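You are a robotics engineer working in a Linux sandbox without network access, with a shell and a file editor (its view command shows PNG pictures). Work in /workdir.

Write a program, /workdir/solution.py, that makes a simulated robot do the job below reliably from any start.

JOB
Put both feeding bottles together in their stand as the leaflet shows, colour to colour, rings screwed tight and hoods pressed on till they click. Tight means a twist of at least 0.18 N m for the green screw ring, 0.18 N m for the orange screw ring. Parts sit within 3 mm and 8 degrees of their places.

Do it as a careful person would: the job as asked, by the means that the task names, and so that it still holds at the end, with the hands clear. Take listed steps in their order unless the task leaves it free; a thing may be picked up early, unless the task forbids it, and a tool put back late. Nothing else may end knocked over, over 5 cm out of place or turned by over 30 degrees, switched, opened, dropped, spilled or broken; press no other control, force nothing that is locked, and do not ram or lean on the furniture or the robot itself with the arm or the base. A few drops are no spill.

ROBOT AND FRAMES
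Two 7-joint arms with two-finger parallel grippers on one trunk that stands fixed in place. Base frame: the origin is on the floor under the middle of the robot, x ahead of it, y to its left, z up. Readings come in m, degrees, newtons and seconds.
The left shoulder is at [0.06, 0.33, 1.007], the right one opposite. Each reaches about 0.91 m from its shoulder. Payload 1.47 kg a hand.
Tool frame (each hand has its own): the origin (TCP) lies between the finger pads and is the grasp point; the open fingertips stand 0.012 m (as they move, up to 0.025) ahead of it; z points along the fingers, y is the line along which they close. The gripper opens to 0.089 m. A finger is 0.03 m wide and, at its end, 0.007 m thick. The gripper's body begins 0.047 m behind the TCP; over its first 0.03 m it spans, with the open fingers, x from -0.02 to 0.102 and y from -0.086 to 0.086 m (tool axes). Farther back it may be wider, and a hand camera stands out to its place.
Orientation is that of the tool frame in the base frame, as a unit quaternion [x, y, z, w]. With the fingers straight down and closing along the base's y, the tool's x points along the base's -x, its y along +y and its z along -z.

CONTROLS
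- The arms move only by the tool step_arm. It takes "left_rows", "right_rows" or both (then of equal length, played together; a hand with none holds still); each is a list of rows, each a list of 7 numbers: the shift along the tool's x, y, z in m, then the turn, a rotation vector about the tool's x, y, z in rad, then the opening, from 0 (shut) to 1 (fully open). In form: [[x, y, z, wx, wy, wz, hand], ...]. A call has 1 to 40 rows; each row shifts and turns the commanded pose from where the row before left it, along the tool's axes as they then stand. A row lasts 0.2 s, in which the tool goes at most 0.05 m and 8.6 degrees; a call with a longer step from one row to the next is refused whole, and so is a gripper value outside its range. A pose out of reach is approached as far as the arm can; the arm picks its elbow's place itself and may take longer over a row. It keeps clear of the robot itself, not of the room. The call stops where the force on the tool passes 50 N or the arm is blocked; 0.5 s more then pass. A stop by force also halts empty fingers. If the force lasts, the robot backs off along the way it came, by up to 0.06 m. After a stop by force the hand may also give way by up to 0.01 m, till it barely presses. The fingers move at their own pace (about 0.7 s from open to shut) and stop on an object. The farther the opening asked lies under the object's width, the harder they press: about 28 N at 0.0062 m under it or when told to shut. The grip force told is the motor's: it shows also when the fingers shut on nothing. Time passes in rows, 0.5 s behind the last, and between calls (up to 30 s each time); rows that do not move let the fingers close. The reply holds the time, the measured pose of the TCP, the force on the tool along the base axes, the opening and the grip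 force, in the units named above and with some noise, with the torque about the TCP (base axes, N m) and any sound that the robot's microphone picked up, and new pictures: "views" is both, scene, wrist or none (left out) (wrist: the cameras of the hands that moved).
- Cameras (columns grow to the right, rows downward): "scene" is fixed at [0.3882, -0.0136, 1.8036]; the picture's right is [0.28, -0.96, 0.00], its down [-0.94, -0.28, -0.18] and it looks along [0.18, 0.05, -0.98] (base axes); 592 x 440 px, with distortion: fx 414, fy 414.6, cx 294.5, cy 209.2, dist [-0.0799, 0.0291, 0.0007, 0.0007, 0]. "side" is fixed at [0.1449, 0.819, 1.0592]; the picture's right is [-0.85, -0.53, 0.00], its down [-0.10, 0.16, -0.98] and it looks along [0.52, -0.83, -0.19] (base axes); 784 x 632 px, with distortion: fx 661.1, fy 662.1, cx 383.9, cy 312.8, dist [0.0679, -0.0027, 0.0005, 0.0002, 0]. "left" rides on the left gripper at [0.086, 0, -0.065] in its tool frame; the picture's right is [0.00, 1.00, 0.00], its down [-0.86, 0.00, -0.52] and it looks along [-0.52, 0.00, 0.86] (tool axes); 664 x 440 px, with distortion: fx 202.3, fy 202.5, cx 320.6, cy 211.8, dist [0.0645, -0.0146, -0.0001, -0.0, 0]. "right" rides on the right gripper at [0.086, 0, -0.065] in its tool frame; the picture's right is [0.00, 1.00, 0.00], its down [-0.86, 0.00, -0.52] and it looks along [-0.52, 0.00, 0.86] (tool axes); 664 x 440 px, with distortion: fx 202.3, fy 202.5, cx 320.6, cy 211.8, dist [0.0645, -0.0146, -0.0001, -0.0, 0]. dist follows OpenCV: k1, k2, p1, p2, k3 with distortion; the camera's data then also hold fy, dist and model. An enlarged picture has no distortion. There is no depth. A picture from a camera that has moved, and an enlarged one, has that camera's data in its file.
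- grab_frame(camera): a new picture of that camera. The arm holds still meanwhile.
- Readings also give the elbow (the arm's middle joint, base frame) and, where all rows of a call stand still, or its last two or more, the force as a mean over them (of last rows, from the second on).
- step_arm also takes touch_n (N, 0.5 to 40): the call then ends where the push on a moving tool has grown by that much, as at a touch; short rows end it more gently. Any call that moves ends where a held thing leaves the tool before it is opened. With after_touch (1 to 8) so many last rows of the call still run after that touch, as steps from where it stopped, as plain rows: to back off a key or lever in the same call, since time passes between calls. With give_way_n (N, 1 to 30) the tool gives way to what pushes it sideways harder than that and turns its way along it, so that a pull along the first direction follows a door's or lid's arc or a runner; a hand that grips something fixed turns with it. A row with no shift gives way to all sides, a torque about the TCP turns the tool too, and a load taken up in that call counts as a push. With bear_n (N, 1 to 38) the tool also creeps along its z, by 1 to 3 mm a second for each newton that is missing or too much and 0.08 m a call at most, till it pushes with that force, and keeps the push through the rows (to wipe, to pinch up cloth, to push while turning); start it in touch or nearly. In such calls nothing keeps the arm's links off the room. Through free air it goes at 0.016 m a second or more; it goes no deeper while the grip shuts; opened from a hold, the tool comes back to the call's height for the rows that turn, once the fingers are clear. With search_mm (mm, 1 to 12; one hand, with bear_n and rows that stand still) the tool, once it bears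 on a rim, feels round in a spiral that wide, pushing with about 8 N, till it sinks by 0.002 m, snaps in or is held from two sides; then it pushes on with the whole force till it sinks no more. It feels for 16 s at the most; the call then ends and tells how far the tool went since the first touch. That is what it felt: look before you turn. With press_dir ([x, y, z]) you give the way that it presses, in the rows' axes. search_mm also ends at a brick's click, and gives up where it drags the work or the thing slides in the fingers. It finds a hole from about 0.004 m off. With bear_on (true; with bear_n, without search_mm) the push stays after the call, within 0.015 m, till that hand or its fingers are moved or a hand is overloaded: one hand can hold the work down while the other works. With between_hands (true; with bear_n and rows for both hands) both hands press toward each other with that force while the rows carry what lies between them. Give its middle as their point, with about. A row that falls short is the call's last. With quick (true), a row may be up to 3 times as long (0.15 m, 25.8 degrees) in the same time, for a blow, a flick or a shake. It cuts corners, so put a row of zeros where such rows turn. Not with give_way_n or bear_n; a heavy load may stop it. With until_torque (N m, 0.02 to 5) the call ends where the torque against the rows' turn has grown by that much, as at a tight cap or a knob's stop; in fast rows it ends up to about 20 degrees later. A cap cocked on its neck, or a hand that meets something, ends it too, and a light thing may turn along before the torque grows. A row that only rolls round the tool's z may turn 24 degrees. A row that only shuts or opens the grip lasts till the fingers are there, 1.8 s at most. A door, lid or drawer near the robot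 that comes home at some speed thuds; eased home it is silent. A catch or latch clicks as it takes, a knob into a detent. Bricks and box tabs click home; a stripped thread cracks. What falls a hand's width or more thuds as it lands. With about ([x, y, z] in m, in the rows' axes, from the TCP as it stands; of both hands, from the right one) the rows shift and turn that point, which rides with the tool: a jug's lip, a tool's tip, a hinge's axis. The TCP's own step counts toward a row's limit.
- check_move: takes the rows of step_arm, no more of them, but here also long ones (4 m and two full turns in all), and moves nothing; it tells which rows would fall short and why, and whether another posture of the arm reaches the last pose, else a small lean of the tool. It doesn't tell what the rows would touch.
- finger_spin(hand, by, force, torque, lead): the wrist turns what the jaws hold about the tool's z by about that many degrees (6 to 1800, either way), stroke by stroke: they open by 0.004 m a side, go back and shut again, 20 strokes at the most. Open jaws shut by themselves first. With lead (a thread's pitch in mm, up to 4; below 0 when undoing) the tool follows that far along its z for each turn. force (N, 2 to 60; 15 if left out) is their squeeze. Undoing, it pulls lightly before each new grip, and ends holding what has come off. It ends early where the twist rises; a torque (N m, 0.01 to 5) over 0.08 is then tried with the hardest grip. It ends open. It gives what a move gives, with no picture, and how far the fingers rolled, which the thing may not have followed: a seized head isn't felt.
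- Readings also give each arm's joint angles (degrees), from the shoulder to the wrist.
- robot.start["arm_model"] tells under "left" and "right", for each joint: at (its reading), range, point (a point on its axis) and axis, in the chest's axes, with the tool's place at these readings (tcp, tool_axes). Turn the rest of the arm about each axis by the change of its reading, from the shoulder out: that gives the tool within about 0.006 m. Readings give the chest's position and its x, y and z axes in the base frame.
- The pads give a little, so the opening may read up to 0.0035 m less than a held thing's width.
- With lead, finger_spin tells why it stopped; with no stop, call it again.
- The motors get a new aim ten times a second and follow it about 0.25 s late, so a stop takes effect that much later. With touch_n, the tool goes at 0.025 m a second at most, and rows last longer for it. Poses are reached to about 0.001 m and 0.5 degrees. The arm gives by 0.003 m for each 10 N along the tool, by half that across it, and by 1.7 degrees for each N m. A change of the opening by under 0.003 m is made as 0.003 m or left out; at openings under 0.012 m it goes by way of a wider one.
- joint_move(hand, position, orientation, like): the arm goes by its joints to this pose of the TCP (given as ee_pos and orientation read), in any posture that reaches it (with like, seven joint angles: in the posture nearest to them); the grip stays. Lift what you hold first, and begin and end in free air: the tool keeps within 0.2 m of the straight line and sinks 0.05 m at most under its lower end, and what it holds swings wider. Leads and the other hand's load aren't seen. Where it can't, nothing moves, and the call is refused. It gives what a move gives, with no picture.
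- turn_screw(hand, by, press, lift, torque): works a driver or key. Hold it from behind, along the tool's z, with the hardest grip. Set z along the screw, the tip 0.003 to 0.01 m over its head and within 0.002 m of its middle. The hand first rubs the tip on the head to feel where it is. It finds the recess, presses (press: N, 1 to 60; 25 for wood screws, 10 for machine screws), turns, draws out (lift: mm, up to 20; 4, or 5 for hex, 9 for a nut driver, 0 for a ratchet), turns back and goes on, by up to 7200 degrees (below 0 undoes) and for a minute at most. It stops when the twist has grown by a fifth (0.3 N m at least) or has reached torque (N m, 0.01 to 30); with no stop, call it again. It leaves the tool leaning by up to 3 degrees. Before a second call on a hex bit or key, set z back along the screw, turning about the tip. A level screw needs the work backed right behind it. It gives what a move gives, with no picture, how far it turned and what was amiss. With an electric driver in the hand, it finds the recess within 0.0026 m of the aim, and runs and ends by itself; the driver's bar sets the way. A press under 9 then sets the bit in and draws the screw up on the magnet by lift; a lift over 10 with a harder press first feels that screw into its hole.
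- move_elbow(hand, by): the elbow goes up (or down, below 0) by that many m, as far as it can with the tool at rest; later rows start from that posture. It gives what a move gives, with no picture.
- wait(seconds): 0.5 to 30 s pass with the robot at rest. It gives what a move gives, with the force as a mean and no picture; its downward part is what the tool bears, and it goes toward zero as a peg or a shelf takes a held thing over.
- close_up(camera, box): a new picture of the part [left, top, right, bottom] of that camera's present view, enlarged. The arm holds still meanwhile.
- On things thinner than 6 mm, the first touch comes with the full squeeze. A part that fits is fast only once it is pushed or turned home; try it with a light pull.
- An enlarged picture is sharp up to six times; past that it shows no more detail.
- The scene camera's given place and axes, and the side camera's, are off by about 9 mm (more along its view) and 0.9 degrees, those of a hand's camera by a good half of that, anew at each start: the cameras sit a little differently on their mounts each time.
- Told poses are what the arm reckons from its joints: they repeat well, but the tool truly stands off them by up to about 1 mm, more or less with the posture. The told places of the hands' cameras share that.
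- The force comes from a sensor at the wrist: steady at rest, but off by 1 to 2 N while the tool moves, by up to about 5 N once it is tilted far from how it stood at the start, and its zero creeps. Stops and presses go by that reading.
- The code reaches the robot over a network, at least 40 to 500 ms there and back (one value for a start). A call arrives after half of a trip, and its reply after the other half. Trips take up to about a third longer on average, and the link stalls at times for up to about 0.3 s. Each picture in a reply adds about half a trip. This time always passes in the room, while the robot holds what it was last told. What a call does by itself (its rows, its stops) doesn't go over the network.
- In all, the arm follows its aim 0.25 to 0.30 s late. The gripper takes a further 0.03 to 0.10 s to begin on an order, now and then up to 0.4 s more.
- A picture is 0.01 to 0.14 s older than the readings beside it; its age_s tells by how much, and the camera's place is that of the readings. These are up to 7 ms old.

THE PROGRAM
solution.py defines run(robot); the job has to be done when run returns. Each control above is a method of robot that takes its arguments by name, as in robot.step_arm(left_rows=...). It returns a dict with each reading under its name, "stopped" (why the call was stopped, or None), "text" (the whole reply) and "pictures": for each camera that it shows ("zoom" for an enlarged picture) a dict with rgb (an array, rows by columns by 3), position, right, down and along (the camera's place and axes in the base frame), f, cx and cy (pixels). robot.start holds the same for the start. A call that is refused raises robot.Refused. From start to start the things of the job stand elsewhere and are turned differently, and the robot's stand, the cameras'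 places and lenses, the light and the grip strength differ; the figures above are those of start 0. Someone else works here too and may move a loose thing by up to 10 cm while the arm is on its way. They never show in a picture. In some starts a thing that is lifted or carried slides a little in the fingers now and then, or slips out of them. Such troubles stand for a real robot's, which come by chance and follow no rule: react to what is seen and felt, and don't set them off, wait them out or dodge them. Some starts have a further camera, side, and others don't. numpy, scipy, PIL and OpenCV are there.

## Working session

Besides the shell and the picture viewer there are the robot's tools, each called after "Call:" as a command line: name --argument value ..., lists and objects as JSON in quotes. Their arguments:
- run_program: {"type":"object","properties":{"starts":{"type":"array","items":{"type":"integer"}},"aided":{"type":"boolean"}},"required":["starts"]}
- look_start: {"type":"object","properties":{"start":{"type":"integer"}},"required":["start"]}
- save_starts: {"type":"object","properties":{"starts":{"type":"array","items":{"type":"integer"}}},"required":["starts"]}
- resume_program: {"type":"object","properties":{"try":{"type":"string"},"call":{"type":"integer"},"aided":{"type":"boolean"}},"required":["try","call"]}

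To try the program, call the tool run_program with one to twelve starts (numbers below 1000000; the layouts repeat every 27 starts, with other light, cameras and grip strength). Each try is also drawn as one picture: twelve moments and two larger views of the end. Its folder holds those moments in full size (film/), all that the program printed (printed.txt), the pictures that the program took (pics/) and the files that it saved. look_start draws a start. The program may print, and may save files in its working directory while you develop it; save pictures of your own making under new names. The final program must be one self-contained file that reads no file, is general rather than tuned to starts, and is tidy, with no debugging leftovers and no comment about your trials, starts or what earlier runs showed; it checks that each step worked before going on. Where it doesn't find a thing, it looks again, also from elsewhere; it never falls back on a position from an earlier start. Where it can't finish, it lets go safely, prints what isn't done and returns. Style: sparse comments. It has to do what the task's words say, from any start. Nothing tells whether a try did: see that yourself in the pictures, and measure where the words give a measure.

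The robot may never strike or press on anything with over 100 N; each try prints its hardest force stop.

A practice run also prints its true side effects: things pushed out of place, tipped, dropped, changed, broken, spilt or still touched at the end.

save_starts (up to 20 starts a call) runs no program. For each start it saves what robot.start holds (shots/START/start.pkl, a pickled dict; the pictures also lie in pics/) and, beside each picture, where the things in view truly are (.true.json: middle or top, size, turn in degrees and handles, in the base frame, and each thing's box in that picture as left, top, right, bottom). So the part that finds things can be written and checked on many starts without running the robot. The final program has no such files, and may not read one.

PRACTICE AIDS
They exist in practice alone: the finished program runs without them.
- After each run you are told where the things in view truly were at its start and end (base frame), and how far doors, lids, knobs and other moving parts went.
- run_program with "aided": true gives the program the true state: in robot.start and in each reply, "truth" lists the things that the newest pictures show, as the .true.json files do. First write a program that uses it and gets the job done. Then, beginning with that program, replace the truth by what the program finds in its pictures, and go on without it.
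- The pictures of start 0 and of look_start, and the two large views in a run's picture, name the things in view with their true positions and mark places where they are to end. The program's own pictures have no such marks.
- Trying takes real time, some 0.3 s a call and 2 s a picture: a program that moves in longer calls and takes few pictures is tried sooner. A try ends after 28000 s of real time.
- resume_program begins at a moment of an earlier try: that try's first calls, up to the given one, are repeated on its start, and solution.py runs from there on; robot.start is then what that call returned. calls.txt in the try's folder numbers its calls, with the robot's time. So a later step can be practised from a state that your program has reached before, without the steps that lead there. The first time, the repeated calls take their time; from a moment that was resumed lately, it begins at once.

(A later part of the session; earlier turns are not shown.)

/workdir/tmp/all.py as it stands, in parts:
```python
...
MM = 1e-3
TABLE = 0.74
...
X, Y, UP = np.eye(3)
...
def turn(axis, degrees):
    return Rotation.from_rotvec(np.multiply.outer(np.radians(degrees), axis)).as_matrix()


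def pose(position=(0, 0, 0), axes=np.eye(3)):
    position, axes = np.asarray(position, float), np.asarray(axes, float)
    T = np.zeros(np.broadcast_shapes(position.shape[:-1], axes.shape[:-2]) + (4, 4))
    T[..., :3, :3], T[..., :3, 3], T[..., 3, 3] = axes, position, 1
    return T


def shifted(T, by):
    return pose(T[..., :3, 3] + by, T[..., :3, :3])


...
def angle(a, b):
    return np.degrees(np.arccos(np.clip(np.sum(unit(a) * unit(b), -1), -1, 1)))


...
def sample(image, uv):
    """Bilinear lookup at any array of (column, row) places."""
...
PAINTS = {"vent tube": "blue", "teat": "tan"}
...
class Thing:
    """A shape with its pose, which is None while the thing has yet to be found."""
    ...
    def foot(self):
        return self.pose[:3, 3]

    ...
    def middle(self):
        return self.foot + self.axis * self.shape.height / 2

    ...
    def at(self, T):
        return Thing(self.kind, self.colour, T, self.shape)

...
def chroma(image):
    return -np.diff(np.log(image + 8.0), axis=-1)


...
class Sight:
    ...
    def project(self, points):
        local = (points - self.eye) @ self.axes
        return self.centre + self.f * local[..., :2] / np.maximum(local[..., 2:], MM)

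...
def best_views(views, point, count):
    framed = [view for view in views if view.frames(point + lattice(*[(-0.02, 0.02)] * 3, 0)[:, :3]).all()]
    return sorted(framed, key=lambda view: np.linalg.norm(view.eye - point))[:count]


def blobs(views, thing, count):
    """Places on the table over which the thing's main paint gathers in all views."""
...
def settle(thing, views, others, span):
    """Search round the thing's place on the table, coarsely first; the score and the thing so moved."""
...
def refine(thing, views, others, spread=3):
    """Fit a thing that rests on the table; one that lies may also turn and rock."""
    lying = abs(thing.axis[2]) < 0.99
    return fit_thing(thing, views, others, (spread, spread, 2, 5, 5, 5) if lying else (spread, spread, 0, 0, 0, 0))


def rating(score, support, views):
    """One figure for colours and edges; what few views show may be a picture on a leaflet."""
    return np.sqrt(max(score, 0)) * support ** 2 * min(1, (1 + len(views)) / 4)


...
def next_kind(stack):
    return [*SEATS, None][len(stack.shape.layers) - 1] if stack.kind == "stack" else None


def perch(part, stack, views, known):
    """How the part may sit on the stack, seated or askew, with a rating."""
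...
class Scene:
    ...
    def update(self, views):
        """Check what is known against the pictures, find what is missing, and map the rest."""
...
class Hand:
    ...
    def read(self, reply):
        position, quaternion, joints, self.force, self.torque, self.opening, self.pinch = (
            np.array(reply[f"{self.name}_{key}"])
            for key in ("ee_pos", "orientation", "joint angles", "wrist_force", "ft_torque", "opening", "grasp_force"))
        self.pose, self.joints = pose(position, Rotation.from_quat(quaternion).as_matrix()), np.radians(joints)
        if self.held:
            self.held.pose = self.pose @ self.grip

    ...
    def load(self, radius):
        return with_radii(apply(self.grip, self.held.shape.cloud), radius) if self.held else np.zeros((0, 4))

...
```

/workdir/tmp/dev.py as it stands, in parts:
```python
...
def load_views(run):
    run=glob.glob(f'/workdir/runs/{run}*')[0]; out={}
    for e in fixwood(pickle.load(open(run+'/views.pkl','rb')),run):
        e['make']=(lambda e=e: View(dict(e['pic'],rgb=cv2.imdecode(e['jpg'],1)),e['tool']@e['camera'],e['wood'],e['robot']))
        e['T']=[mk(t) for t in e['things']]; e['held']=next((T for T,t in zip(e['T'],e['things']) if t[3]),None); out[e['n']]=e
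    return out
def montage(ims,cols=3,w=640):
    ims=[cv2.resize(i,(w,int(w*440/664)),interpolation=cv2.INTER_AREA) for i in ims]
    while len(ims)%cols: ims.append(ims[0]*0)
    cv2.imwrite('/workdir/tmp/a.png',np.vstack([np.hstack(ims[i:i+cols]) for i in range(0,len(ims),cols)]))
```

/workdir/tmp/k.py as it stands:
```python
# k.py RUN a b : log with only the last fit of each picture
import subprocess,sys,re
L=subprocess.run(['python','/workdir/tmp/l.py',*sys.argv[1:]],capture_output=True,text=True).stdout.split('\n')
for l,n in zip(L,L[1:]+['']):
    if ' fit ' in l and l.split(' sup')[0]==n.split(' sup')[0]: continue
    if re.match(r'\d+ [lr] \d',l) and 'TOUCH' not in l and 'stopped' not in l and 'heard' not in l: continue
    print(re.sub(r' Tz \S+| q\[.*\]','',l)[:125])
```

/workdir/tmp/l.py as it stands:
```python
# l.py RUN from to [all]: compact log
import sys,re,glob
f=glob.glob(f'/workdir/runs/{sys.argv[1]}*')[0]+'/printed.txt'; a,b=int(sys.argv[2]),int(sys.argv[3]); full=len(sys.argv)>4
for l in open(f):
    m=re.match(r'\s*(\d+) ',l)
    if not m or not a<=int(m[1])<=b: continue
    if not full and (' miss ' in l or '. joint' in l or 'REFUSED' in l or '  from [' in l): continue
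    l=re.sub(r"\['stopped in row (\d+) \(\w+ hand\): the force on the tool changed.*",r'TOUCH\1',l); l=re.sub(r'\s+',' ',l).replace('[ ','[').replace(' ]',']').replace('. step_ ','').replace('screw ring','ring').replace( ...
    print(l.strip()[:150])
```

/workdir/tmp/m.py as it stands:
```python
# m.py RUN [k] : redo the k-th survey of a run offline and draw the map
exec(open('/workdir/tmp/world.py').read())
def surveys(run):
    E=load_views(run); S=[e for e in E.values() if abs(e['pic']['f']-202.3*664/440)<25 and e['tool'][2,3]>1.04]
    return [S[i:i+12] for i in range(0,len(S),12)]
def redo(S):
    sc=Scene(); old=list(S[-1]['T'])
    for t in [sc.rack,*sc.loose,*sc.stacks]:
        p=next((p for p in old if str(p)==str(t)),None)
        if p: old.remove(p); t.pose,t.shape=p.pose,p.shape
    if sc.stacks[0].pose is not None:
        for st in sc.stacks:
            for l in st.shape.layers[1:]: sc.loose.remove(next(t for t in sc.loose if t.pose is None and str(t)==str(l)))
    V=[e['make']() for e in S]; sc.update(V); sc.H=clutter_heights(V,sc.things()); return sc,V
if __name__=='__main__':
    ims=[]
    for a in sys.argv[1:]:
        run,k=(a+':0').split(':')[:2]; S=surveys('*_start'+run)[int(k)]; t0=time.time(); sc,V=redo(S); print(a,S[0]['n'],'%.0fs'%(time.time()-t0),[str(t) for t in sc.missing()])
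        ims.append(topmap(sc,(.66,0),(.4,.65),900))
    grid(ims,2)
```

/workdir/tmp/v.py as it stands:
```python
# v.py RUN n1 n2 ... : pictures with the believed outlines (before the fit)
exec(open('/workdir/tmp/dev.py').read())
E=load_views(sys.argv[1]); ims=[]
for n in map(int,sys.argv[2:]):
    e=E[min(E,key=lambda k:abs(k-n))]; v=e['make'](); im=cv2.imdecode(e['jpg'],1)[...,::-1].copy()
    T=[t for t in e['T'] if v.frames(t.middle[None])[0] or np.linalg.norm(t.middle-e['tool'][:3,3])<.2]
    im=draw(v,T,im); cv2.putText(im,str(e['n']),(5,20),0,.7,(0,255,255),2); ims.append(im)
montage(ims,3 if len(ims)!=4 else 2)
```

```bash
cd /workdir && cat > tmp/t37.py <<'EOF'
import pickle,numpy as np,collections,itertools
np.set_printoptions(precision=1,suppress=True,linewidth=200)
D={K:pickle.load(open(f'/workdir/tmp/feat{K}.pkl','rb')) for K in (1,4)}
def ev(name,f,show=True):
    tot=0; s=''
    for K in D:
        R=collections.defaultdict(list)
        for run,n,kind,tilt,F in D[K]:
            k=f(F); R[kind].append(F[k,6:8])
        for kind,a in sorted(R.items()):
            a=np.array(a); tot+=np.minimum(a[:,0],8).sum()*(1 if K==1 else .3); s+=f' {kind[:4]}{kind[-1]} {np.percentile(a[:,0],(50,90,100))}'
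        s+='\n     '
    if show: print(name,'%.0f\n     '%tot+s)
    return tot
ev('oracle',lambda F:F[:,6].argmin())
ev('first',lambda F:0); ev('loose',lambda F:1)
res=[]
for b,c,p,q in itertools.product((.3,.45,.6,.75),(0,20,50,100,200),(0,.3,1,2,4),(.5,1)):
    f=lambda F:np.argmax(F[:,1]*(F[:,2]-b)+c*F[:,3]-p*(F[:,4]+F[:,5]/2)**q)
    res.append((ev('',f,0),b,c,p,q))
res.sort(); print(res[:12])
_,b,c,p,q=res[0]; ev('best',lambda F:np.argmax(F[:,1]*(F[:,2]-b)+c*F[:,3]-p*(F[:,4]+F[:,5]/2)**q))
EOF
python tmp/t37.py
```

```text
oracle 191
      hoodd [0.9 1.8 2.2] screg [0.6 1.1 1.3] teatt [0.7 1.3 2. ] vente [0.8 1.3 1.7] ventn [0.8 1.7 4. ]
      hoodd [1.2 2.3 2.5] screg [0.8 1.4 1.5] teatt [0.9 2.2 3.6] vente [1.3 2.9 7.3] ventn [ 1.   2.7 14.5]
     
first 605
      hoodd [1.3 3.2 4.6] screg [0.9 4.2 5.1] teatt [1.2 2.8 4.1] vente [2.1 5.3 5.8] ventn [2.2 4.8 6.6]
      hoodd [7.4 8.9 9. ] screg [ 8.6 14.  16. ] teatt [ 7.3 14.2 17. ] vente [11.2 17.2 19.7] ventn [ 9.8 20.3 36.6]
     
loose 492
      hoodd [1.3 2.9 3.4] screg [0.7 1.4 5.6] teatt [0.9 1.7 4.6] vente [1.1 2.3 3.8] ventn [ 1.2  5.9 11.8]
      hoodd [2.1 3.7 6.2] screg [10.7 12.9 14.2] teatt [ 5.5 13.8 17.8] vente [ 9.8 18.4 19.3] ventn [10.2 20.6 36.6]
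     
[(np.float64(295.71349393236653), 0.75, 50, 2, 0.5), (np.float64(297.4161766897928), 0.75, 20, 2, 0.5), (np.float64(297.64572087787064), 0.75, 50, 4, 0.5), (np.float64(298.1728986736457), 0.75, 20, 4, 0.5), (np.float64(300.218922120973), 0.75, 50, 0.3, 1), (np.float64(303.926897304067), 0.6, 50, 0.3, 1), (np.float64(304.0521555418258), 0.45, 50, 4, 0.5), (np.float64(304.1898161235739), 0.6, 50, 4, 0.5), (np.float64(304.8242192372868), 0.75, 50, 1, 1), (np.float64(305.5556509557754), 0.75, 100, 4, 0.5), (np.float64(306.23217861876117), 0.75, 100, 1, 1), (np.float64(306.57890139698503), 0.6, 50, 1, 1)]
best 296
      hoodd [1.1 2.1 2.4] screg [0.7 1.3 1.4] teatt [1.3 1.9 7.4] vente [1.1 2.2 2.8] ventn [ 1.   2.8 25.4]
      hoodd [ 1.5  4.6 11.2] screg [0.8 1.6 1.8] teatt [1.4 4.  6.5] vente [ 1.7 10.  17.5] ventn [ 1.4  4.3 23. ]
     
```

```bash
cd /workdir && cat >> tmp/t37.py <<'EOF'
print('-----')
def sc(F): return F[:,1]*(F[:,2]-.7)+50*F[:,3]-2.5*np.sqrt(F[:,4]+F[:,5]/2)
for srcs in ((0,1,2),(1,2),(0,2,3),(1,2,3),(1,3),(0,1,4),(1,2,4),(1,3,4),(0,1,2,3,4)):
    print(srcs,'%.0f'%ev('',lambda F:np.argmax(np.where(np.isin(F[:,0],srcs),sc(F),-1e9)),0))
for th in (.7,.8,.85,.9,.95):
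    def f(F):
        k=np.argmax(np.where(np.isin(F[:,0],(0,1)),sc(F),-1e9))
        return k if F[k,2]>th else np.argmax(sc(F))
    print(th,'%.0f'%ev('',f,0))
np.set_printoptions(precision=2)
for K in D:
  for run,n,kind,tilt,F in D[K]:
    k=np.argmax(sc(F))
    if F[k,6]>4: j=F[:,6].argmin(); print(K,run,n,kind,'%.0f'%tilt,F[k],F[j])
EOF
python tmp/t37.py | sed -n '/-----/,$p'
```

```text
-----
(0, 1, 2) 365
(1, 2) 365
(0, 2, 3) 374
(1, 2, 3) 314
(1, 3) 311
(0, 1, 4) 396
(1, 2, 4) 317
(1, 3, 4) 291
(0, 1, 2, 3, 4) 296
0.7 317
0.8 293
0.85 289
0.9 289
0.95 292
1 106 169 vent tube endon 88 [ 3.   66.    0.68  0.95 26.04 27.06 25.44 22.56] [ 2.   73.    0.86  0.5   3.21  8.35  1.01  3.85]
1 t97 255 vent tube endon 80 [ 2.   53.    0.89  1.01  6.83  0.48  6.69  6.05] [ 2.   63.    0.84  0.99  5.76  3.03  1.7   2.57]
1 t97 413 teat 14 [ 3.   46.    0.96  0.93  5.86  1.18  7.37  2.12] [ 0.   46.    0.49  0.88  1.35  0.09  1.96  1.03]
1 t97 417 teat 15 [ 2.   49.    0.71  0.58  7.46  3.57  5.39  4.39] [ 2.   53.    0.52  0.56  3.23  6.96  0.35  7.79]
4 105 262 teat -18 [ 4.   44.    0.76  0.9  10.71 13.67  4.16  4.07] [ 2.   49.    0.58  0.8  10.08  2.8   0.41 14.94]
4 106 169 vent tube endon 71 [ 3.   64.    0.69  0.87 22.29  6.48 22.97 19.18] [ 3.   69.    0.77  0.55 15.08  4.94  2.5   7.76]
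4 106 333 teat -4 [ 3.   42.    0.93  0.99  5.07  0.24  4.22  3.55] [ 1.   44.    0.89  0.96  3.98  2.29  1.06  1.03]
4 107 137 vent tube endon 84 [ 3.   58.    0.78  0.64 17.99  4.67  6.83  1.81] [ 2.   62.    0.5   0.52 13.1  11.7   1.47  8.84]
4 108 273 teat 13 [ 2.   46.    0.73  0.95  4.2   8.87  4.49  3.26] [ 2.   43.    0.71  0.92  8.22  0.02  2.53 12.1 ]
4 111 348 teat -4 [ 2.   48.    0.79  0.62  6.56  6.04  5.19  5.25] [ 2.   46.    0.62  0.68  7.76  8.85  0.79 20.14]
4 112 231 vent tube -31 [ 0.   51.    0.71  0.94  0.41  0.8   8.18 12.01] [ 4.   80.    0.81  0.77  7.59  7.43  1.62  3.78]
4 t97 206 vent tube -5 [ 2.   45.    0.91  0.91  3.19  3.07 17.49 18.67] [ 2.   46.    0.8   0.88 13.53 11.83  7.29  3.78]
4 t97 257 vent tube endon 91 [ 4.   51.    0.77  1.02 46.94 31.   19.47 12.96] [ 3.   65.    0.71  0.83 27.74 27.62 14.47  9.58]
4 t97 278 vent tube endon 57 [ 2.   51.    0.81  1.    4.07  6.35  7.5  10.69] [ 2.   66.    0.77  0.89  6.48  9.31  4.22  7.73]
4 t97 284 vent tube endon 42 [ 3.   53.    0.89  0.95 46.2  44.59 10.06 13.34] [ 3.   59.    0.85  0.95 43.33 41.12  6.66  9.88]
4 t97 324 vent tube endon 73 [ 3.   63.    0.94  0.99 20.9   5.77  4.7   0.34] [ 2.   72.    0.6   0.83 18.24 13.97  3.44  7.86]
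4 t97 352 teat 8 [ 2.   44.    0.59  0.61 11.25 10.98  4.1   3.53] [ 2.   43.    0.44  0.63  9.2   0.59  1.59  8.04]
4 t97 413 teat 14 [ 3.   45.    0.93  0.93  9.94  0.24  5.25  1.1 ] [ 2.   40.    0.9   0.91  5.36  3.73  1.21  2.89]
4 t97 417 teat 27 [ 3.   71.    0.82  0.51 10.91  3.17  6.47 15.34] [ 3.   70.    0.59  0.55 17.9   3.12  3.64 15.3 ]
4 t97 827 hood -15 [ 3.   92.    0.78  0.86  5.01 27.75 11.16  2.19] [ 1.   85.    0.41  0.83  4.1   9.02  2.29 38.96]
```

```bash
cd /workdir; grep -n '"teat": grasp_of' src_ctx4/*.py src_ctx5/*.py; python tmp/k.py 025_start105 0 2000 | grep -n -i -E "teat|TROUBLE" | head -70
```

```text
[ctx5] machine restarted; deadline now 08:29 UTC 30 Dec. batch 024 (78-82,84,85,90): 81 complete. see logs
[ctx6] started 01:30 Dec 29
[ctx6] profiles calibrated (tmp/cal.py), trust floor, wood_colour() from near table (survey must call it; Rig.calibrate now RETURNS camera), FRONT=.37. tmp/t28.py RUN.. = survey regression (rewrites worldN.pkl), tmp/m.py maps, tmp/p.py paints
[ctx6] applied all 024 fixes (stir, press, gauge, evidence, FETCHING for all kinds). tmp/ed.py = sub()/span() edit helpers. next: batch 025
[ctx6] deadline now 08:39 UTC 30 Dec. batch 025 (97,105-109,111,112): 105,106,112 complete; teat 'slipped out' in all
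src_ctx4/70_plan.py:30:          "teat": grasp_of(0.031, 0.024, [0.0045]),
src_ctx5/70_plan.py:44:          "teat": grasp_of(0.031, 0.0275, [0.0045]),
8:58 teat [597. 59. 761.] err [-2.7 1.3 -0.] tilt 0.0/0
9:58 teat [612. -54. 761.] err [-2.6 1.5 0.] tilt 0.0/0
77:166 > add teat green stack
78:166 > pick left tilt 15 cost 5 w31 teat
79:172 fit teat sup 0.88 n 100 mv [3.1 -2.2 0.] 0.0 err [0.4 -0.9 0.] tilt 0.0/0
80:174 fit teat sup 0.88 n 86 mv [-0.7 0.4 0.] 0.0 err [-0.3 -0.5 0.] tilt 0.0/0
81:180 fit teat sup 1.00 n 41 mv [0.1 -0.1 0.1] 0.3 err [0.7 -0.6 -0.] tilt 0.3/0
83:183 fit teat sup 1.00 n 41 mv [0. -0. 0.] 0.1 err [0.7 -0.6 0.2] tilt 0.3/0
85:187 !! TROUBLE the teat has slipped out
90:226 teat [674. 181. 892.] err [-84.6 33.5 -0.4] tilt 2.0/0
91:226 teat [613. -54. 761.] err [-2.3 1.8 0.] tilt 0.0/0
98:226 > add teat green stack
99:226 > add teat orange stack
100:226 > relocate teat orange stack right tilt 0 cost 0 w31
101:226 > pick right tilt 0 cost 0 w31 teat
102:230 fit teat sup 0.97 n 87 mv [0.2 -1.2 0.] 0.0 err [-2.1 0.6 0.] tilt 0.0/0
103:232 fit teat sup 0.95 n 81 mv [0.6 0.2 0.] 0.0 err [-1.4 0.8 0.] tilt 0.0/0
104:238 fit teat sup 0.91 n 44 mv [0.1 0.1 -0.1] 0.1 err [-1.3 1.7 -0.3] tilt 0.1/0
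106:241 fit teat sup 0.96 n 45 mv [0. 0. 0.] 0.1 err [-1.4 1.5 -0.3] tilt 0.2/0
108:246 !! TROUBLE no hand can bring the teat to the stand
110:247 > add teat orange stack
111:247 > relocate teat orange stack right tilt 0 cost 0 w31
112:247 > pick right tilt 0 cost 0 w31 teat
113:251 fit teat sup 0.94 n 87 mv [-0.8 0.4 0.] 0.0 err [-1.8 0.4 0.] tilt 0.0/0
114:253 fit teat sup 0.95 n 81 mv [0.4 0.4 0.] 0.0 err [-1.3 0.9 0.] tilt 0.0/0
115:259 fit teat sup 0.98 n 45 mv [0.1 0.1 -0.1] 0.1 err [-0.9 1.2 -0.9] tilt 0.1/0
117:262 fit teat sup 0.93 n 45 mv [0. 0. -0.] 0.1 err [-1.4 1.4 -0.6] tilt 0.2/0
118:267 !! TROUBLE no hand can bring the teat to the stand
120:268 > add teat orange stack
121:268 > relocate teat orange stack left tilt 0 cost 2 w31
122:268 > pick left tilt 0 cost 2 w31 teat
123:274 fit teat sup 0.97 n 89 mv [1.5 -0.2 0.] 0.0 err [0.5 -0.2 0.] tilt 0.0/0
124:276 fit teat sup 0.87 n 82 mv [-0. -0.1 0.] 0.0 err [0.5 -0.4 0.] tilt 0.0/0
125:282 fit teat sup 1.00 n 44 mv [-0. -0.3 0.1] 0.2 err [-0.1 0.1 0.6] tilt 0.1/0
127:285 fit teat sup 0.93 n 43 mv [-0. 0. -0.] 0.1 err [0.7 0.3 0.3] tilt 0.1/0
129:290 !! TROUBLE no hand can bring the teat to the stand
131:291 > add teat orange stack
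132:291 > relocate teat orange stack right tilt 0 cost 1 w31
133:291 > pick right tilt 0 cost 1 w31 teat
134:297 fit teat sup 0.93 n 86 mv [-1.4 1.7 0.] 0.0 err [-2.4 1.7 0.] tilt 0.0/0
135:299 fit teat sup 0.95 n 80 mv [0.3 -0.4 0.] 0.0 err [-2.1 1.3 0.] tilt 0.0/0
136:305 fit teat sup 0.95 n 43 mv [0.3 -0.4 -0.3] 0.2 err [-1.4 1.7 -0.8] tilt 0.2/0
138:308 fit teat sup 0.98 n 43 mv [0. 0. -0.] 0.1 err [-1.4 0.7 -1.1] tilt 0.3/0
140:313 !! TROUBLE no hand can bring the teat to the stand
145:354 teat [544. -41. 761.] err [1.7 0.1 0.] tilt 0.0/0
152:354 > add teat orange stack
153:354 > pick left tilt 0 cost 1 w31 teat
154:360 fit teat sup 0.97 n 89 mv [-2. 0.2 0.] 0.0 err [-0.3 0.3 0.] tilt 0.0/0
155:362 fit teat sup 0.91 n 80 mv [-0.8 -0.3 0.] 0.0 err [-1.1 -0. 0.] tilt 0.0/0
156:368 fit teat sup 0.91 n 43 mv [0.1 -0. -0.] 0.1 err [0.4 0.2 -0.2] tilt 0.1/0
158:371 fit teat sup 0.95 n 44 mv [-0. -0. -0.] 0.0 err [0.6 0.5 -0.4] tilt 0.1/0
160:375 !! TROUBLE the teat has slipped out
165:414 teat [675. 182. 893.] err [1.6 0.6 1.4] tilt 0.4/0
172:414 > add teat orange stack
```

```bash
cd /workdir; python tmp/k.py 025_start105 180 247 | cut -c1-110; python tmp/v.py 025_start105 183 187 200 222
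```

```text
180 fit teat sup 1.00 n 41 mv [0.1 -0.1 0.1] 0.3 err [0.7 -0.6 -0.] tilt 0.3/0
180 > seat left green stack
183 fit teat sup 1.00 n 41 mv [0. -0. 0.] 0.1 err [0.7 -0.6 0.2] tilt 0.3/0
183 fit green stack sup 0.87 n 262 mv [0.5 -0.2 0.] 0.0 err [0.7 -1.1 0.] tilt 0.0/0
187 !! TROUBLE the teat has slipped out
187 > recover
188 > survey
226 white rack [662. 340. 774.] err [1.3 0.3 0.5] tilt 0.0/0
226 white plate [675. 182. 744.] err [-41.3 16.3 -13.] tilt 0.0/0
226 teat [674. 181. 892.] err [-84.6 33.5 -0.4] tilt 2.0/0
226 teat [613. -54. 761.] err [-2.3 1.8 0.] tilt 0.0/0
226 green ring [567. 329. 751.] err [1.9 0.3 0.5] tilt 0.0/0
226 orange ring [509. 113. 751.] err [-2.3 2.4 0.5] tilt 0.0/0
226 green hood [599. -171. 765.] err [-1.2 2.4 -0.] tilt 0.0/0
226 orange hood [565. 212. 765.] err [1.9 0.1 -0.] tilt 0.0/0
226 green stack [675. 182. 811.] err [-84.5 32. 0.] tilt 0.0/0
226 orange stack [675. 182. 811.] err [1.9 0.7 0.] tilt 0.0/0
226 > add teat green stack
226 > add teat orange stack
226 > relocate teat orange stack right tilt 0 cost 0 w31
226 > pick right tilt 0 cost 0 w31 teat
230 fit teat sup 0.97 n 87 mv [0.2 -1.2 0.] 0.0 err [-2.1 0.6 0.] tilt 0.0/0
232 fit teat sup 0.95 n 81 mv [0.6 0.2 0.] 0.0 err [-1.4 0.8 0.] tilt 0.0/0
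238 fit teat sup 0.91 n 44 mv [0.1 0.1 -0.1] 0.1 err [-1.3 1.7 -0.3] tilt 0.1/0
238 > put_down right orange stack
241 fit teat sup 0.96 n 45 mv [0. 0. 0.] 0.1 err [-1.4 1.5 -0.3] tilt 0.2/0
243 r 31 [619.9 -20.1 769.6] F [0.4 0.3 0.4] op 25.7 6.1 TOUCH31
246 !! TROUBLE no hand can bring the teat to the stand
246 > recover
247 > add teat orange stack
247 > relocate teat orange stack right tilt 0 cost 0 w31
247 > pick right tilt 0 cost 0 w31 teat
```

```bash
cd /workdir && cat > tmp/t38.py <<'EOF'
# ratings of stacks (as is / covered) and perches in all later surveys
exec(open('/workdir/tmp/m.py').read().split("if __name__")[0])
def truth_of(S):
    seen={}
    for e in S:
        for t in e['truth'] or []: seen[(t['name'],tuple(np.round(t['centre'],2)))]=t
    return list(seen.values())
if __name__=='__main__':
 for run in sys.argv[1:]:
  SS=surveys('025_start'+run); shapes={}
  for S in SS[1:]:
    tr=truth_of(S); V=[e['make']() for e in S]; T=S[-1]['T']; st=next(t for t in tr if t['name']=='bottle stand')
    shapes.update({t.colour:t.shape for t in T if t.kind=='stack'}); R=turn(UP,st['yaw'])[:,0]; c=np.r_[st['centre'][:2],TABLE]
    stacks=[Thing('stack',col,pose(c+s*.046*R),shapes[col]) for col,s in (('green',-1),('orange',1))]; loose=[t for t in T if t.kind not in('stack','plate')]
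    for a,b in (stacks,stacks[::-1]):
        on=[t for t in tr if np.linalg.norm(t['centre'][:2]-a.foot[:2])<.03 and t['centre'][2]>.86]
        def r(th,cover):
            kn=loose+[b]+([Thing('hood','white',shifted(th.pose,.112*UP))] if cover else []); near=best_views(V,th.middle,cover or 4)
            sc,t=settle(th,near,kn,.018); t,su=refine(t,near,kn); return '%.2f(%.2f %.2f %.0f)'%(rating(sc,su,near),sc,su,np.linalg.norm(t.foot-th.foot)/MM)
        k=next_kind(a); p=perch(Thing(k,PAINTS.get(k,a.colour)),a,V,loose+stacks) if k else (0,a)
        print(run,S[0]['n'],a.colour[0],len(a.shape.layers),'asis',r(a,0),'cov4',r(a,4),'cov8',r(a,8),'wrong',r(b.at(a.pose),8),'perch %.2f z%.0f t%.0f'%(p[0],p[1].middle[2]/MM,angle(p[1].axis,UP)),[(t['name'][-4:],round(t['centre'][2]/MM),t['tilt']) for t in on],flush=True)
EOF
(python tmp/t38.py 105 97 111 > tmp/o1.txt 2>&1 &  python tmp/t38.py 108 109 112 > tmp/o2.txt 2>&1; wait); cat tmp/o1.txt tmp/o2.txt | cut -c1-200
```

```text
105 55 g 3 asis 0.19(0.17 0.68 2) cov4 0.36(0.42 0.74 2) cov8 0.32(0.46 0.69 2) wrong 0.11(0.05 0.69 2) perch 0.49 z893 t0 [('teat', 892, 0)]
105 55 o 3 asis 0.52(0.78 0.77 2) cov4 0.55(0.73 0.80 2) cov8 0.49(0.73 0.76 2) wrong 0.21(0.14 0.75 2) perch 0.27 z891 t2 []
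105 223 g 4 asis 0.55(0.62 0.84 2) cov4 0.73(0.88 0.88 3) cov8 0.73(0.88 0.88 3) wrong 0.14(0.09 0.69 3) perch 0.05 z872 t1 [('teat', 892, 0)]
105 223 o 3 asis 0.73(0.86 0.89 2) cov4 0.78(0.79 0.94 2) cov8 0.58(0.73 0.82 2) wrong 0.10(0.11 0.56 6) perch 0.24 z893 t3 []
105 351 g 4 asis 0.57(0.64 0.84 2) cov4 0.69(0.82 0.87 2) cov8 0.53(0.73 0.79 2) wrong 0.12(0.04 0.76 2) perch 0.02 z871 t2 [('teat', 892, 0)]
105 351 o 3 asis 0.11(0.19 0.50 2) cov4 0.31(0.32 0.74 2) cov8 0.18(0.36 0.55 3) wrong 0.27(0.17 0.81 2) perch 0.71 z894 t1 [('teat', 892, 0)]
Traceback (most recent call last):
  File "/workdir/tmp/t38.py", line 21, in <module>
    print(run,S[0]['n'],a.colour[0],len(a.shape.layers),'asis',r(a,0),'cov4',r(a,4),'cov8',r(a,8),'wrong',r(b.at(a.pose),8),'perch %.2f z%.0f t%.0f'%(p[0],p[1].middle[2]/MM,angle(p[1].axis,UP)),[(t['n
                                                               ~^^^^^
  File "/workdir/tmp/t38.py", line 19, in r
    sc,t=settle(th,near,kn,.018); t,su=refine(t,near,kn); return '%.2f(%.2f %.2f %.0f)'%(rating(sc,su,near),sc,su,np.linalg.norm(t.foot-th.foot)/MM)
         ~~~~~~^^^^^^^^^^^^^^^^^
  File "/workdir/tmp/all.py", line 728, in settle
    score, thing = search(thing, views, others, pivot, turns if turning else [0], span)
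                   ~~~~~~^^^^^^^^^^^^^^^^^^^^^^^^^^^^^^^^^^^^^^^^^^^^^^^^^^^^^^^^^^^^^^
  File "/workdir/tmp/all.py", line 654, in search
    scores = match(thing.at(turned), views, others, shifts)
  File "/workdir/tmp/all.py", line 640, in match
    share, paints, inside = (np.concatenate(column) for column in zip(*rows))
    ^^^^^^^^^^^^^^^^^^^^^
ValueError: not enough values to unpack (expected 3, got 0)
108 56 g 3 asis 0.12(0.08 0.67 1) cov4 0.39(0.41 0.78 1) cov8 0.36(0.41 0.75 1) wrong 0.02(0.05 0.29 17) perch 0.66 z892 t2 [('teat', 892, 0)]
108 56 o 3 asis 0.43(0.80 0.70 0) cov4 0.43(0.72 0.71 1) cov8 0.43(0.72 0.71 1) wrong 0.22(0.18 0.73 1) perch 0.24 z890 t2 []
108 254 g 4 asis 0.45(0.61 0.76 0) cov4 0.47(0.73 0.74 1) cov8 0.42(0.73 0.70 1) wrong 0.02(0.05 0.27 16) perch 0.04 z872 t2 [('teat', 892, 0)]
108 254 o 3 asis 0.44(0.78 0.70 1) cov4 0.43(0.72 0.72 2) cov8 0.47(0.73 0.74 2) wrong 0.19(0.17 0.68 2) perch 0.26 z889 t1 []
108 350 g 4 asis 0.50(0.60 0.80 1) cov4 0.54(0.76 0.79 1) cov8 0.54(0.76 0.79 1) wrong 0.08(0.07 0.55 6) perch 0.02 z871 t1 [('teat', 892, 0)]
108 350 o 3 asis 0.13(0.17 0.56 1) cov4 0.24(0.31 0.66 1) cov8 0.24(0.31 0.66 1) wrong 0.18(0.17 0.66 2) perch 0.56 z891 t2 [('teat', 892, 0)]
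108 410 g 4 asis 0.42(0.58 0.74 2) cov4 0.51(0.81 0.75 1) cov8 0.56(0.78 0.79 1) wrong 0.02(0.05 0.27 18) perch 0.03 z888 t0 [('teat', 892, 0)]
108 410 o 3 asis 0.11(0.11 0.57 0) cov4 0.29(0.35 0.70 0) cov8 0.43(0.41 0.82 1) wrong 0.17(0.11 0.70 0) perch 0.49 z893 t2 [('teat', 892, 0)]
108 450 g 4 asis 0.47(0.67 0.76 1) cov4 0.56(0.84 0.78 1) cov8 0.49(0.78 0.74 1) wrong 0.02(0.05 0.33 15) perch 0.03 z872 t12 [('teat', 892, 0)]
108 450 o 3 asis 0.14(0.15 0.60 2) cov4 0.35(0.34 0.78 2) cov8 0.35(0.34 0.78 2) wrong 0.15(0.14 0.62 2) perch 0.47 z892 t3 [('teat', 892, 0)]
108 490 g 4 asis 0.53(0.69 0.80 0) cov4 0.51(0.84 0.75 1) cov8 0.45(0.76 0.72 1) wrong 0.01(0.05 0.25 16) perch 0.02 z872 t1 [('teat', 892, 0)]
108 490 o 3 asis 0.15(0.16 0.62 1) cov4 0.34(0.36 0.75 1) cov8 0.34(0.36 0.75 1) wrong 0.23(0.16 0.75 0) perch 0.56 z892 t1 [('teat', 892, 0)]
Traceback (most recent call last):
  File "/workdir/tmp/t38.py", line 21, in <module>
    print(run,S[0]['n'],a.colour[0],len(a.shape.layers),'asis',r(a,0),'cov4',r(a,4),'cov8',r(a,8),'wrong',r(b.at(a.pose),8),'perch %.2f z%.0f t%.0f'%(p[0],p[1].middle[2]/MM,angle(p[1].axis,UP)),[(t['n
                                                               ~^^^^^
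  File "/workdir/tmp/t38.py", line 19, in r
    sc,t=settle(th,near,kn,.018); t,su=refine(t,near,kn); return '%.2f(%.2f %.2f %.0f)'%(rating(sc,su,near),sc,su,np.linalg.norm(t.foot-th.foot)/MM)
         ~~~~~~^^^^^^^^^^^^^^^^^
  File "/workdir/tmp/all.py", line 728, in settle
    score, thing = search(thing, views, others, pivot, turns if turning else [0], span)
                   ~~~~~~^^^^^^^^^^^^^^^^^^^^^^^^^^^^^^^^^^^^^^^^^^^^^^^^^^^^^^^^^^^^^^
  File "/workdir/tmp/all.py", line 654, in search
    scores = match(thing.at(turned), views, others, shifts)
  File "/workdir/tmp/all.py", line 640, in match
    share, paints, inside = (np.concatenate(column) for column in zip(*rows))
    ^^^^^^^^^^^^^^^^^^^^^
ValueError: not enough values to unpack (expected 3, got 0)
```

```bash
cd /workdir && for s in 97 111; do echo == $s; python tmp/k.py 025_start$s 150 2000 | grep -E "TROUBLE|> add|> survey|rating|^[0-9]+ (teat|green stack|orange stack|orange ring) \[" | cut -c1-90 | head -75; done; grep -h "rating" runs/025_*/printed.txt | awk '{print $3,$5}' | sort | tr '\n' ';'
```

```text
== 97
177 teat [566. -180. 761.] err [-0.6 -2. -0.] tilt 0.0/0
177 teat [573. -410. 761.] err [-0.9 -2.4 0.] tilt 0.0/0
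177 orange ring [684. -333. 751.] err [-0.7 -2.4 0.5] tilt 0.0/0
177 green stack [745. -137. 804.] err [0.8 -2.4 0.] tilt 0.0/0
177 orange stack [719. -226. 804.] err [-0.1 -2.7 0.] tilt 0.0/0
177 > add vent tube green stack
210 rating 0.46 score 0.85
210 > add vent tube orange stack
265 !! TROUBLE the vent did not go down onto its seat
267 > add vent tube orange stack
286 !! TROUBLE the vent did not go down onto its seat
288 > add vent tube orange stack
334 rating 0.48 score 0.97
334 > add teat green stack
359 !! TROUBLE the teat has slipped out
361 > survey
401 teat [720. -226. 889.] err [145.8 181.9 128.4] tilt 0.6/0
401 teat [574. -411. 761.] err [0.2 -3.3 0.] tilt 0.0/0
401 orange ring [685. -334. 751.] err [-0.2 -3.2 0.5] tilt 0.0/0
401 green stack [744. -138. 811.] err [-0.9 -3.4 0.] tilt 0.0/0
401 orange stack [720. -226. 811.] err [0.6 -2.7 0.] tilt 0.0/0
401 > add teat green stack
421 !! TROUBLE the teat has slipped out
422 > survey
462 !! TROUBLE the stand is not to be seen
462 > survey
502 teat [721. -226. 889.] err [-23.4 -89.4 -3.3] tilt 3.7/0
502 orange ring [685. -334. 751.] err [-0.1 -3.1 0.5] tilt 0.0/0
502 green stack [720. -226. 811.] err [-24.4 -91. 0.] tilt 0.0/0
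502 orange stack [720. -226. 811.] err [0.9 -2.6 0.] tilt 0.0/0
502 > add teat green stack
502 > add teat orange stack
502 !! TROUBLE no teat for the orange stack is to be seen
502 > survey
542 teat [720. -226. 889.] err [-24.3 -89.1 -2.9] tilt 0.8/0
542 orange ring [684. -334. 751.] err [-0.7 -2.6 0.5] tilt 0.0/0
542 green stack [744. -139. 826.] err [-0.4 -3.7 0.] tilt 0.0/0
542 orange stack [720. -226. 811.] err [0.5 -2.9 0.] tilt 0.0/0
542 > add teat orange stack
542 > add ring green stack
568 rating 0.40 score 0.87
568 > add ring orange stack
595 rating 0.40 score 0.87
764 > add hood green stack
794 rating 0.21 score 0.79
815 > add hood orange stack
841 rating 0.19 score 0.76
== 111
166 rating 0.50 score 1.00
166 > add vent tube orange stack
217 rating 0.49 score 0.97
217 > add teat green stack
226 !! TROUBLE the teat is not where it was
227 > survey
267 teat [530. -262. 761.] err [-1.1 -0.2 0.] tilt 0.0/0
267 teat [606. -19. 761.] err [-0.9 -0.1 0.] tilt 0.0/0
267 green stack [601. 58. 811.] err [-0.9 0.2 0.] tilt 0.0/0
267 orange stack [694. 55. 811.] err [0.2 0.4 0.] tilt 0.0/0
267 > add teat green stack
291 !! TROUBLE the teat has slipped out
293 > survey
333 teat [695. 55. 889.] err [88.2 73.6 128.3] tilt 1.9/0
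333 teat [606. -19. 761.] err [-0.6 -0.2 0.] tilt 0.0/0
333 green stack [601. 58. 811.] err [-0.6 0.1 0.] tilt 0.0/0
333 orange stack [694. 55. 811.] err [0.5 0.6 0.] tilt 0.0/0
333 > add teat green stack
359 !! TROUBLE the teat has slipped out
362 > survey
408 teat [695. 55. 889.] err [156.1 135.8 128.3] tilt 1.9/0
408 teat [538. -82. 761.] err [-1. -0.6 -0.] tilt 0.0/0
408 green stack [601. 58. 811.] err [-0.6 0.1 0.] tilt 0.0/0
408 orange stack [694. 55. 811.] err [0.4 0.5 0.] tilt 0.0/0
408 > add teat green stack
429 !! TROUBLE the teat has slipped out
430 > survey
468 teat [695. 55. 889.] err [93.2 -2.3 -2.7] tilt 1.9/0
468 green stack [694. 55. 811.] err [92.3 -2.7 0.] tilt 0.0/0
468 orange stack [694. 55. 811.] err [0.4 0.4 0.] tilt 0.0/0
468 > add teat green stack
468 > add teat orange stack
468 !! TROUBLE no teat for the orange stack is to be seen
468 > survey
508 teat [696. 54. 890.] err [93.7 -3.2 -1.8] tilt 3.7/0
508 green stack [601. 57. 827.] err [-0.6 -0.3 0.] tilt 0.0/0
508 orange stack [694. 55. 811.] err [0.5 0.4 0.] tilt 0.0/0
508 > add teat orange stack
508 > add ring green stack
536 rating 0.42 score 0.88
536 > add ring orange stack
536 !! TROUBLE no ring for the orange stack is to be seen
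536 > survey
574 green stack [602. 57. 826.] err [-0.3 -0.7 0.] tilt 0.0/0
574 orange stack [694. 55. 827.] err [0.5 0.5 0.] tilt 0.0/0
574 > add ring orange stack
574 !! TROUBLE no ring for the orange stack is to be seen
574 > survey
614 green stack [602. 57. 826.] err [-0.3 -0.9 0.] tilt 0.0/0
614 orange stack [694. 55. 826.] err [0.4 0.4 0.] tilt 0.0/0
614 > add ring orange stack
614 !! TROUBLE no ring for the orange stack is to be seen
614 > survey
654 green stack [602. 57. 826.] err [-0.4 -0.7 0.] tilt 0.0/0
654 orange stack [694. 55. 826.] err [0.4 0.3 0.] tilt 0.0/0
654 > add ring orange stack
654 !! TROUBLE no ring for the orange stack is to be seen
654 > survey
694 green stack [602. 57. 826.] err [-0.4 -0.6 0.] tilt 0.0/0
694 orange stack [695. 55. 826.] err [0.6 0.3 0.] tilt 0.0/0
694 > add ring orange stack
694 !! TROUBLE no ring for the orange stack is to be seen
694 > survey
734 green stack [602. 57. 827.] err [-0.5 -0.6 0.] tilt 0.0/0
734 orange stack [694. 55. 826.] err [0.2 0.5 0.] tilt 0.0/0
734 > add ring orange stack
734 !! TROUBLE no ring for the orange stack is to be seen
734 > survey
774 green stack [601. 57. 827.] err [-0.6 -0.4 0.] tilt 0.0/0
774 orange stack [694. 55. 826.] err [0.4 0.6 0.] tilt 0.0/0
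774 > add ring orange stack
774 !! TROUBLE no ring for the orange stack is to be seen
774 > survey
814 green stack [601. 57. 827.] err [-0.6 -0.5 0.] tilt 0.0/0
814 orange stack [694. 55. 826.] err [0.2 0.8 0.] tilt 0.0/0
0.19 0.76;0.21 0.79;0.25 0.76;0.33 0.81;0.35 0.49;0.36 0.64;0.36 0.75;0.37 0.66;0.37 0.72;0.37 0.73;0.38 0.62;0.38 0.76;0.38 0.79;0.38 0.87;0.39 0.72;0.39 0.75;0.39 0.84;0.40 0.75;0.40 0.87;0.40 0.87;0.41 0.69;0.41 0.81;0.41 0.84;0.41 0.86;0.41 0.89;0.42 0.81;0.42 0.85;0.42 0.88;0.42 0.91;0.42 0.93;0.43 0.76;0.43 0.77;0.43 0.85;0.44 0.86;0.45 0.80;0.45 0.96;0.46 0.85;0.46 0.86;0.47 0.97;0.48 0.92;0.48 0.97;0.48 0.98;0.48 0.98;0.48 0.99;0.48 0.99;0.49 0.96;0.49 0.97;0.49 0.97;0.49 0.98;0.50 1.00;
```

```bash
cd /workdir && python tmp/k.py 025_start111 0 230 | grep -E "ring|hood|226|22[0-9] " | cut -c1-100; python - <<'EOF'
exec(open('/workdir/tmp/dev.py').read())
E=load_views('025_start111')
for n in (30,56,250,266,570):
    e=E[min(E,key=lambda k:abs(k-n))]; print(e['n'],[(t['name'],np.round(t['centre'],3).tolist(),t['tilt']) for t in e['truth'] if 'ring' in t['name'] or 'teat' in t['name']])
print([ (e['n'],e['hand'][0]) for e in E.values() if e['n']<58])
EOF
```

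```text
59 green ring [507. 34. 750.] err [-0.4 -0.4 0.5] tilt 0.0/0
59 green hood [532. -185. 765.] err [-0.1 0.4 0.] tilt 0.0/0
59 orange hood [628. 206. 765.] err [-0.1 0.5 -0.] tilt 0.0/0
135 fit orange bottle sup 0.95 n 227 mv [0.4 -0.7 0.2] 1.0 err [-1.2 -0.5 0.2] tilt 1.0/0
224 fit teat sup 0.95 n 87 mv [-1.3 -1.6 0.] 0.0 err [-1.3 -0.6 0.] tilt 0.0/0
226 fit teat sup 0.10 n 78 mv [1.1 -0.6 -0.] 0.0 err [44.8 -31.3 0.] tilt 0.0/0
226 !! TROUBLE the teat is not where it was
226 > recover
227 > survey
30 [('teat', [0.788, 0.059, 0.761], 0), ('teat', [0.531, -0.262, 0.761], 0), ('green screw ring', [0.507, 0.034, 0.75], 0), ('orange screw ring', [0.613, -0.092, 0.75], 0)]
56 [('teat', [0.788, 0.059, 0.761], 0), ('teat', [0.531, -0.262, 0.761], 0), ('green screw ring', [0.507, 0.034, 0.75], 0), ('orange screw ring', [0.613, -0.092, 0.75], 0)]
252 [('teat', [0.607, -0.019, 0.761], 0), ('teat', [0.531, -0.262, 0.761], 0), ('green screw ring', [0.507, 0.034, 0.75], 0), ('orange screw ring', [0.613, -0.092, 0.75], 0)]
267 [('teat', [0.607, -0.019, 0.761], 0), ('teat', [0.531, -0.262, 0.761], 0), ('green screw ring', [0.507, 0.034, 0.75], 0), ('orange screw ring', [0.613, -0.092, 0.75], 0)]
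571 [('teat', [0.602, 0.057, 0.892], 0), ('teat', [1.18, -0.579, 0.013], 116), ('green screw ring', [0.602, 0.057, 0.872], 0), ('orange screw ring', [0.613, -0.092, 0.75], 0)]
[(12, 'l'), (15, 'l'), (18, 'l'), (21, 'l'), (24, 'l'), (27, 'l'), (30, 'l'), (41, 'r'), (44, 'r'), (47, 'r'), (50, 'r'), (53, 'r'), (56, 'r')]
```

```bash
cd /workdir && cat tmp/p.py; cat > tmp/t39.py <<'EOF'
exec(open('/workdir/tmp/m.py').read().split("if __name__")[0])
E=load_views('025_start111'); S=[E[n] for n in (15,18,21,24,27,30,41,44,47,50,53,56)]; V=[e['make']() for e in S]
t=Thing('screw ring','orange',pose((.613,-.092,TABLE))); near=best_views(V,t.middle,4); print([e['wood'] for e in S[::6]])
print(blobs(V,t.at(pose((0,0,TABLE))),10)[:,:2]*1000)
sc,t2=settle(t,near,[],.018); t3,su=refine(t2,near,[]); print(sc,su,t3.middle)
ims=[]
for v in near:
    u=v.project(t.middle).astype(int); sl=np.s_[max(0,u[1]-44):u[1]+44,max(0,u[0]-66):u[0]+66]
    ims+=[v.image[sl][...,::-1].astype('u1'),np.repeat(v.paints['orange'][sl][...,None]*255,3,2).astype('u1')]
    p=v.project(t.foot+(0.02,0,0.021)); q=v.project(t.foot+(-0.045,0,0)); a,b=sample(v.image,p[None])[0],sample(v.image,q[None])[0]; print(a,chroma(a)-S[V.index(v)]['wood'],b,np.median(v.image.max(-1)))
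montage(ims,4,320)
EOF
python tmp/t39.py
```

```text
# p.py RUN k i j l: survey pictures and their paint classes
exec(open('/workdir/tmp/m.py').read().split("if __name__")[0])
def paintim(v):
    C=dict(COL,wood=(40,70,100),white=(255,255,255)); return np.clip(sum(v.paints[k][...,None]*np.array(C[k]) for k in v.paints),0,255).astype('u1')
if __name__=='__main__':
    S=surveys('*_start'+sys.argv[1])[int(sys.argv[2])]; V=[S[int(i)]['make']() for i in sys.argv[3:]]
    print([S[int(i)]['wood'] for i in sys.argv[3:]])
    montage([v.image[...,::-1].astype('u1') for v in V]+[paintim(v) for v in V],len(V))
[array([0.29, 0.33], dtype=float32), (0, 0)]
[[ 630.  210.]
 [ 670. -540.]
 [ 930.  310.]
 [ 820.  -80.]
 [ 820.  145.]
 [ 820. -535.]
 [ 825.   50.]
 [ 580. -100.]
 [ 875.  255.]
 [ 840. -445.]]
0.09188418629294604 0.40242057488653554 [ 0.6  -0.09  0.75]
[248.82 218.4  158.25] [-0.13 -0.05] [153.36  96.04  61.57] 155.52061
[251.68 201.51 138.97] [-0.04 -0.  ] [145.77  94.39  63.53] 150.853
[85.98 36.49 16.61] [0.75 0.59] [140.98 108.37  81.04] 144.34598
[247.44 157.6   83.12] [0.18 0.24] [115.13  73.93  50.36] 150.31258
```

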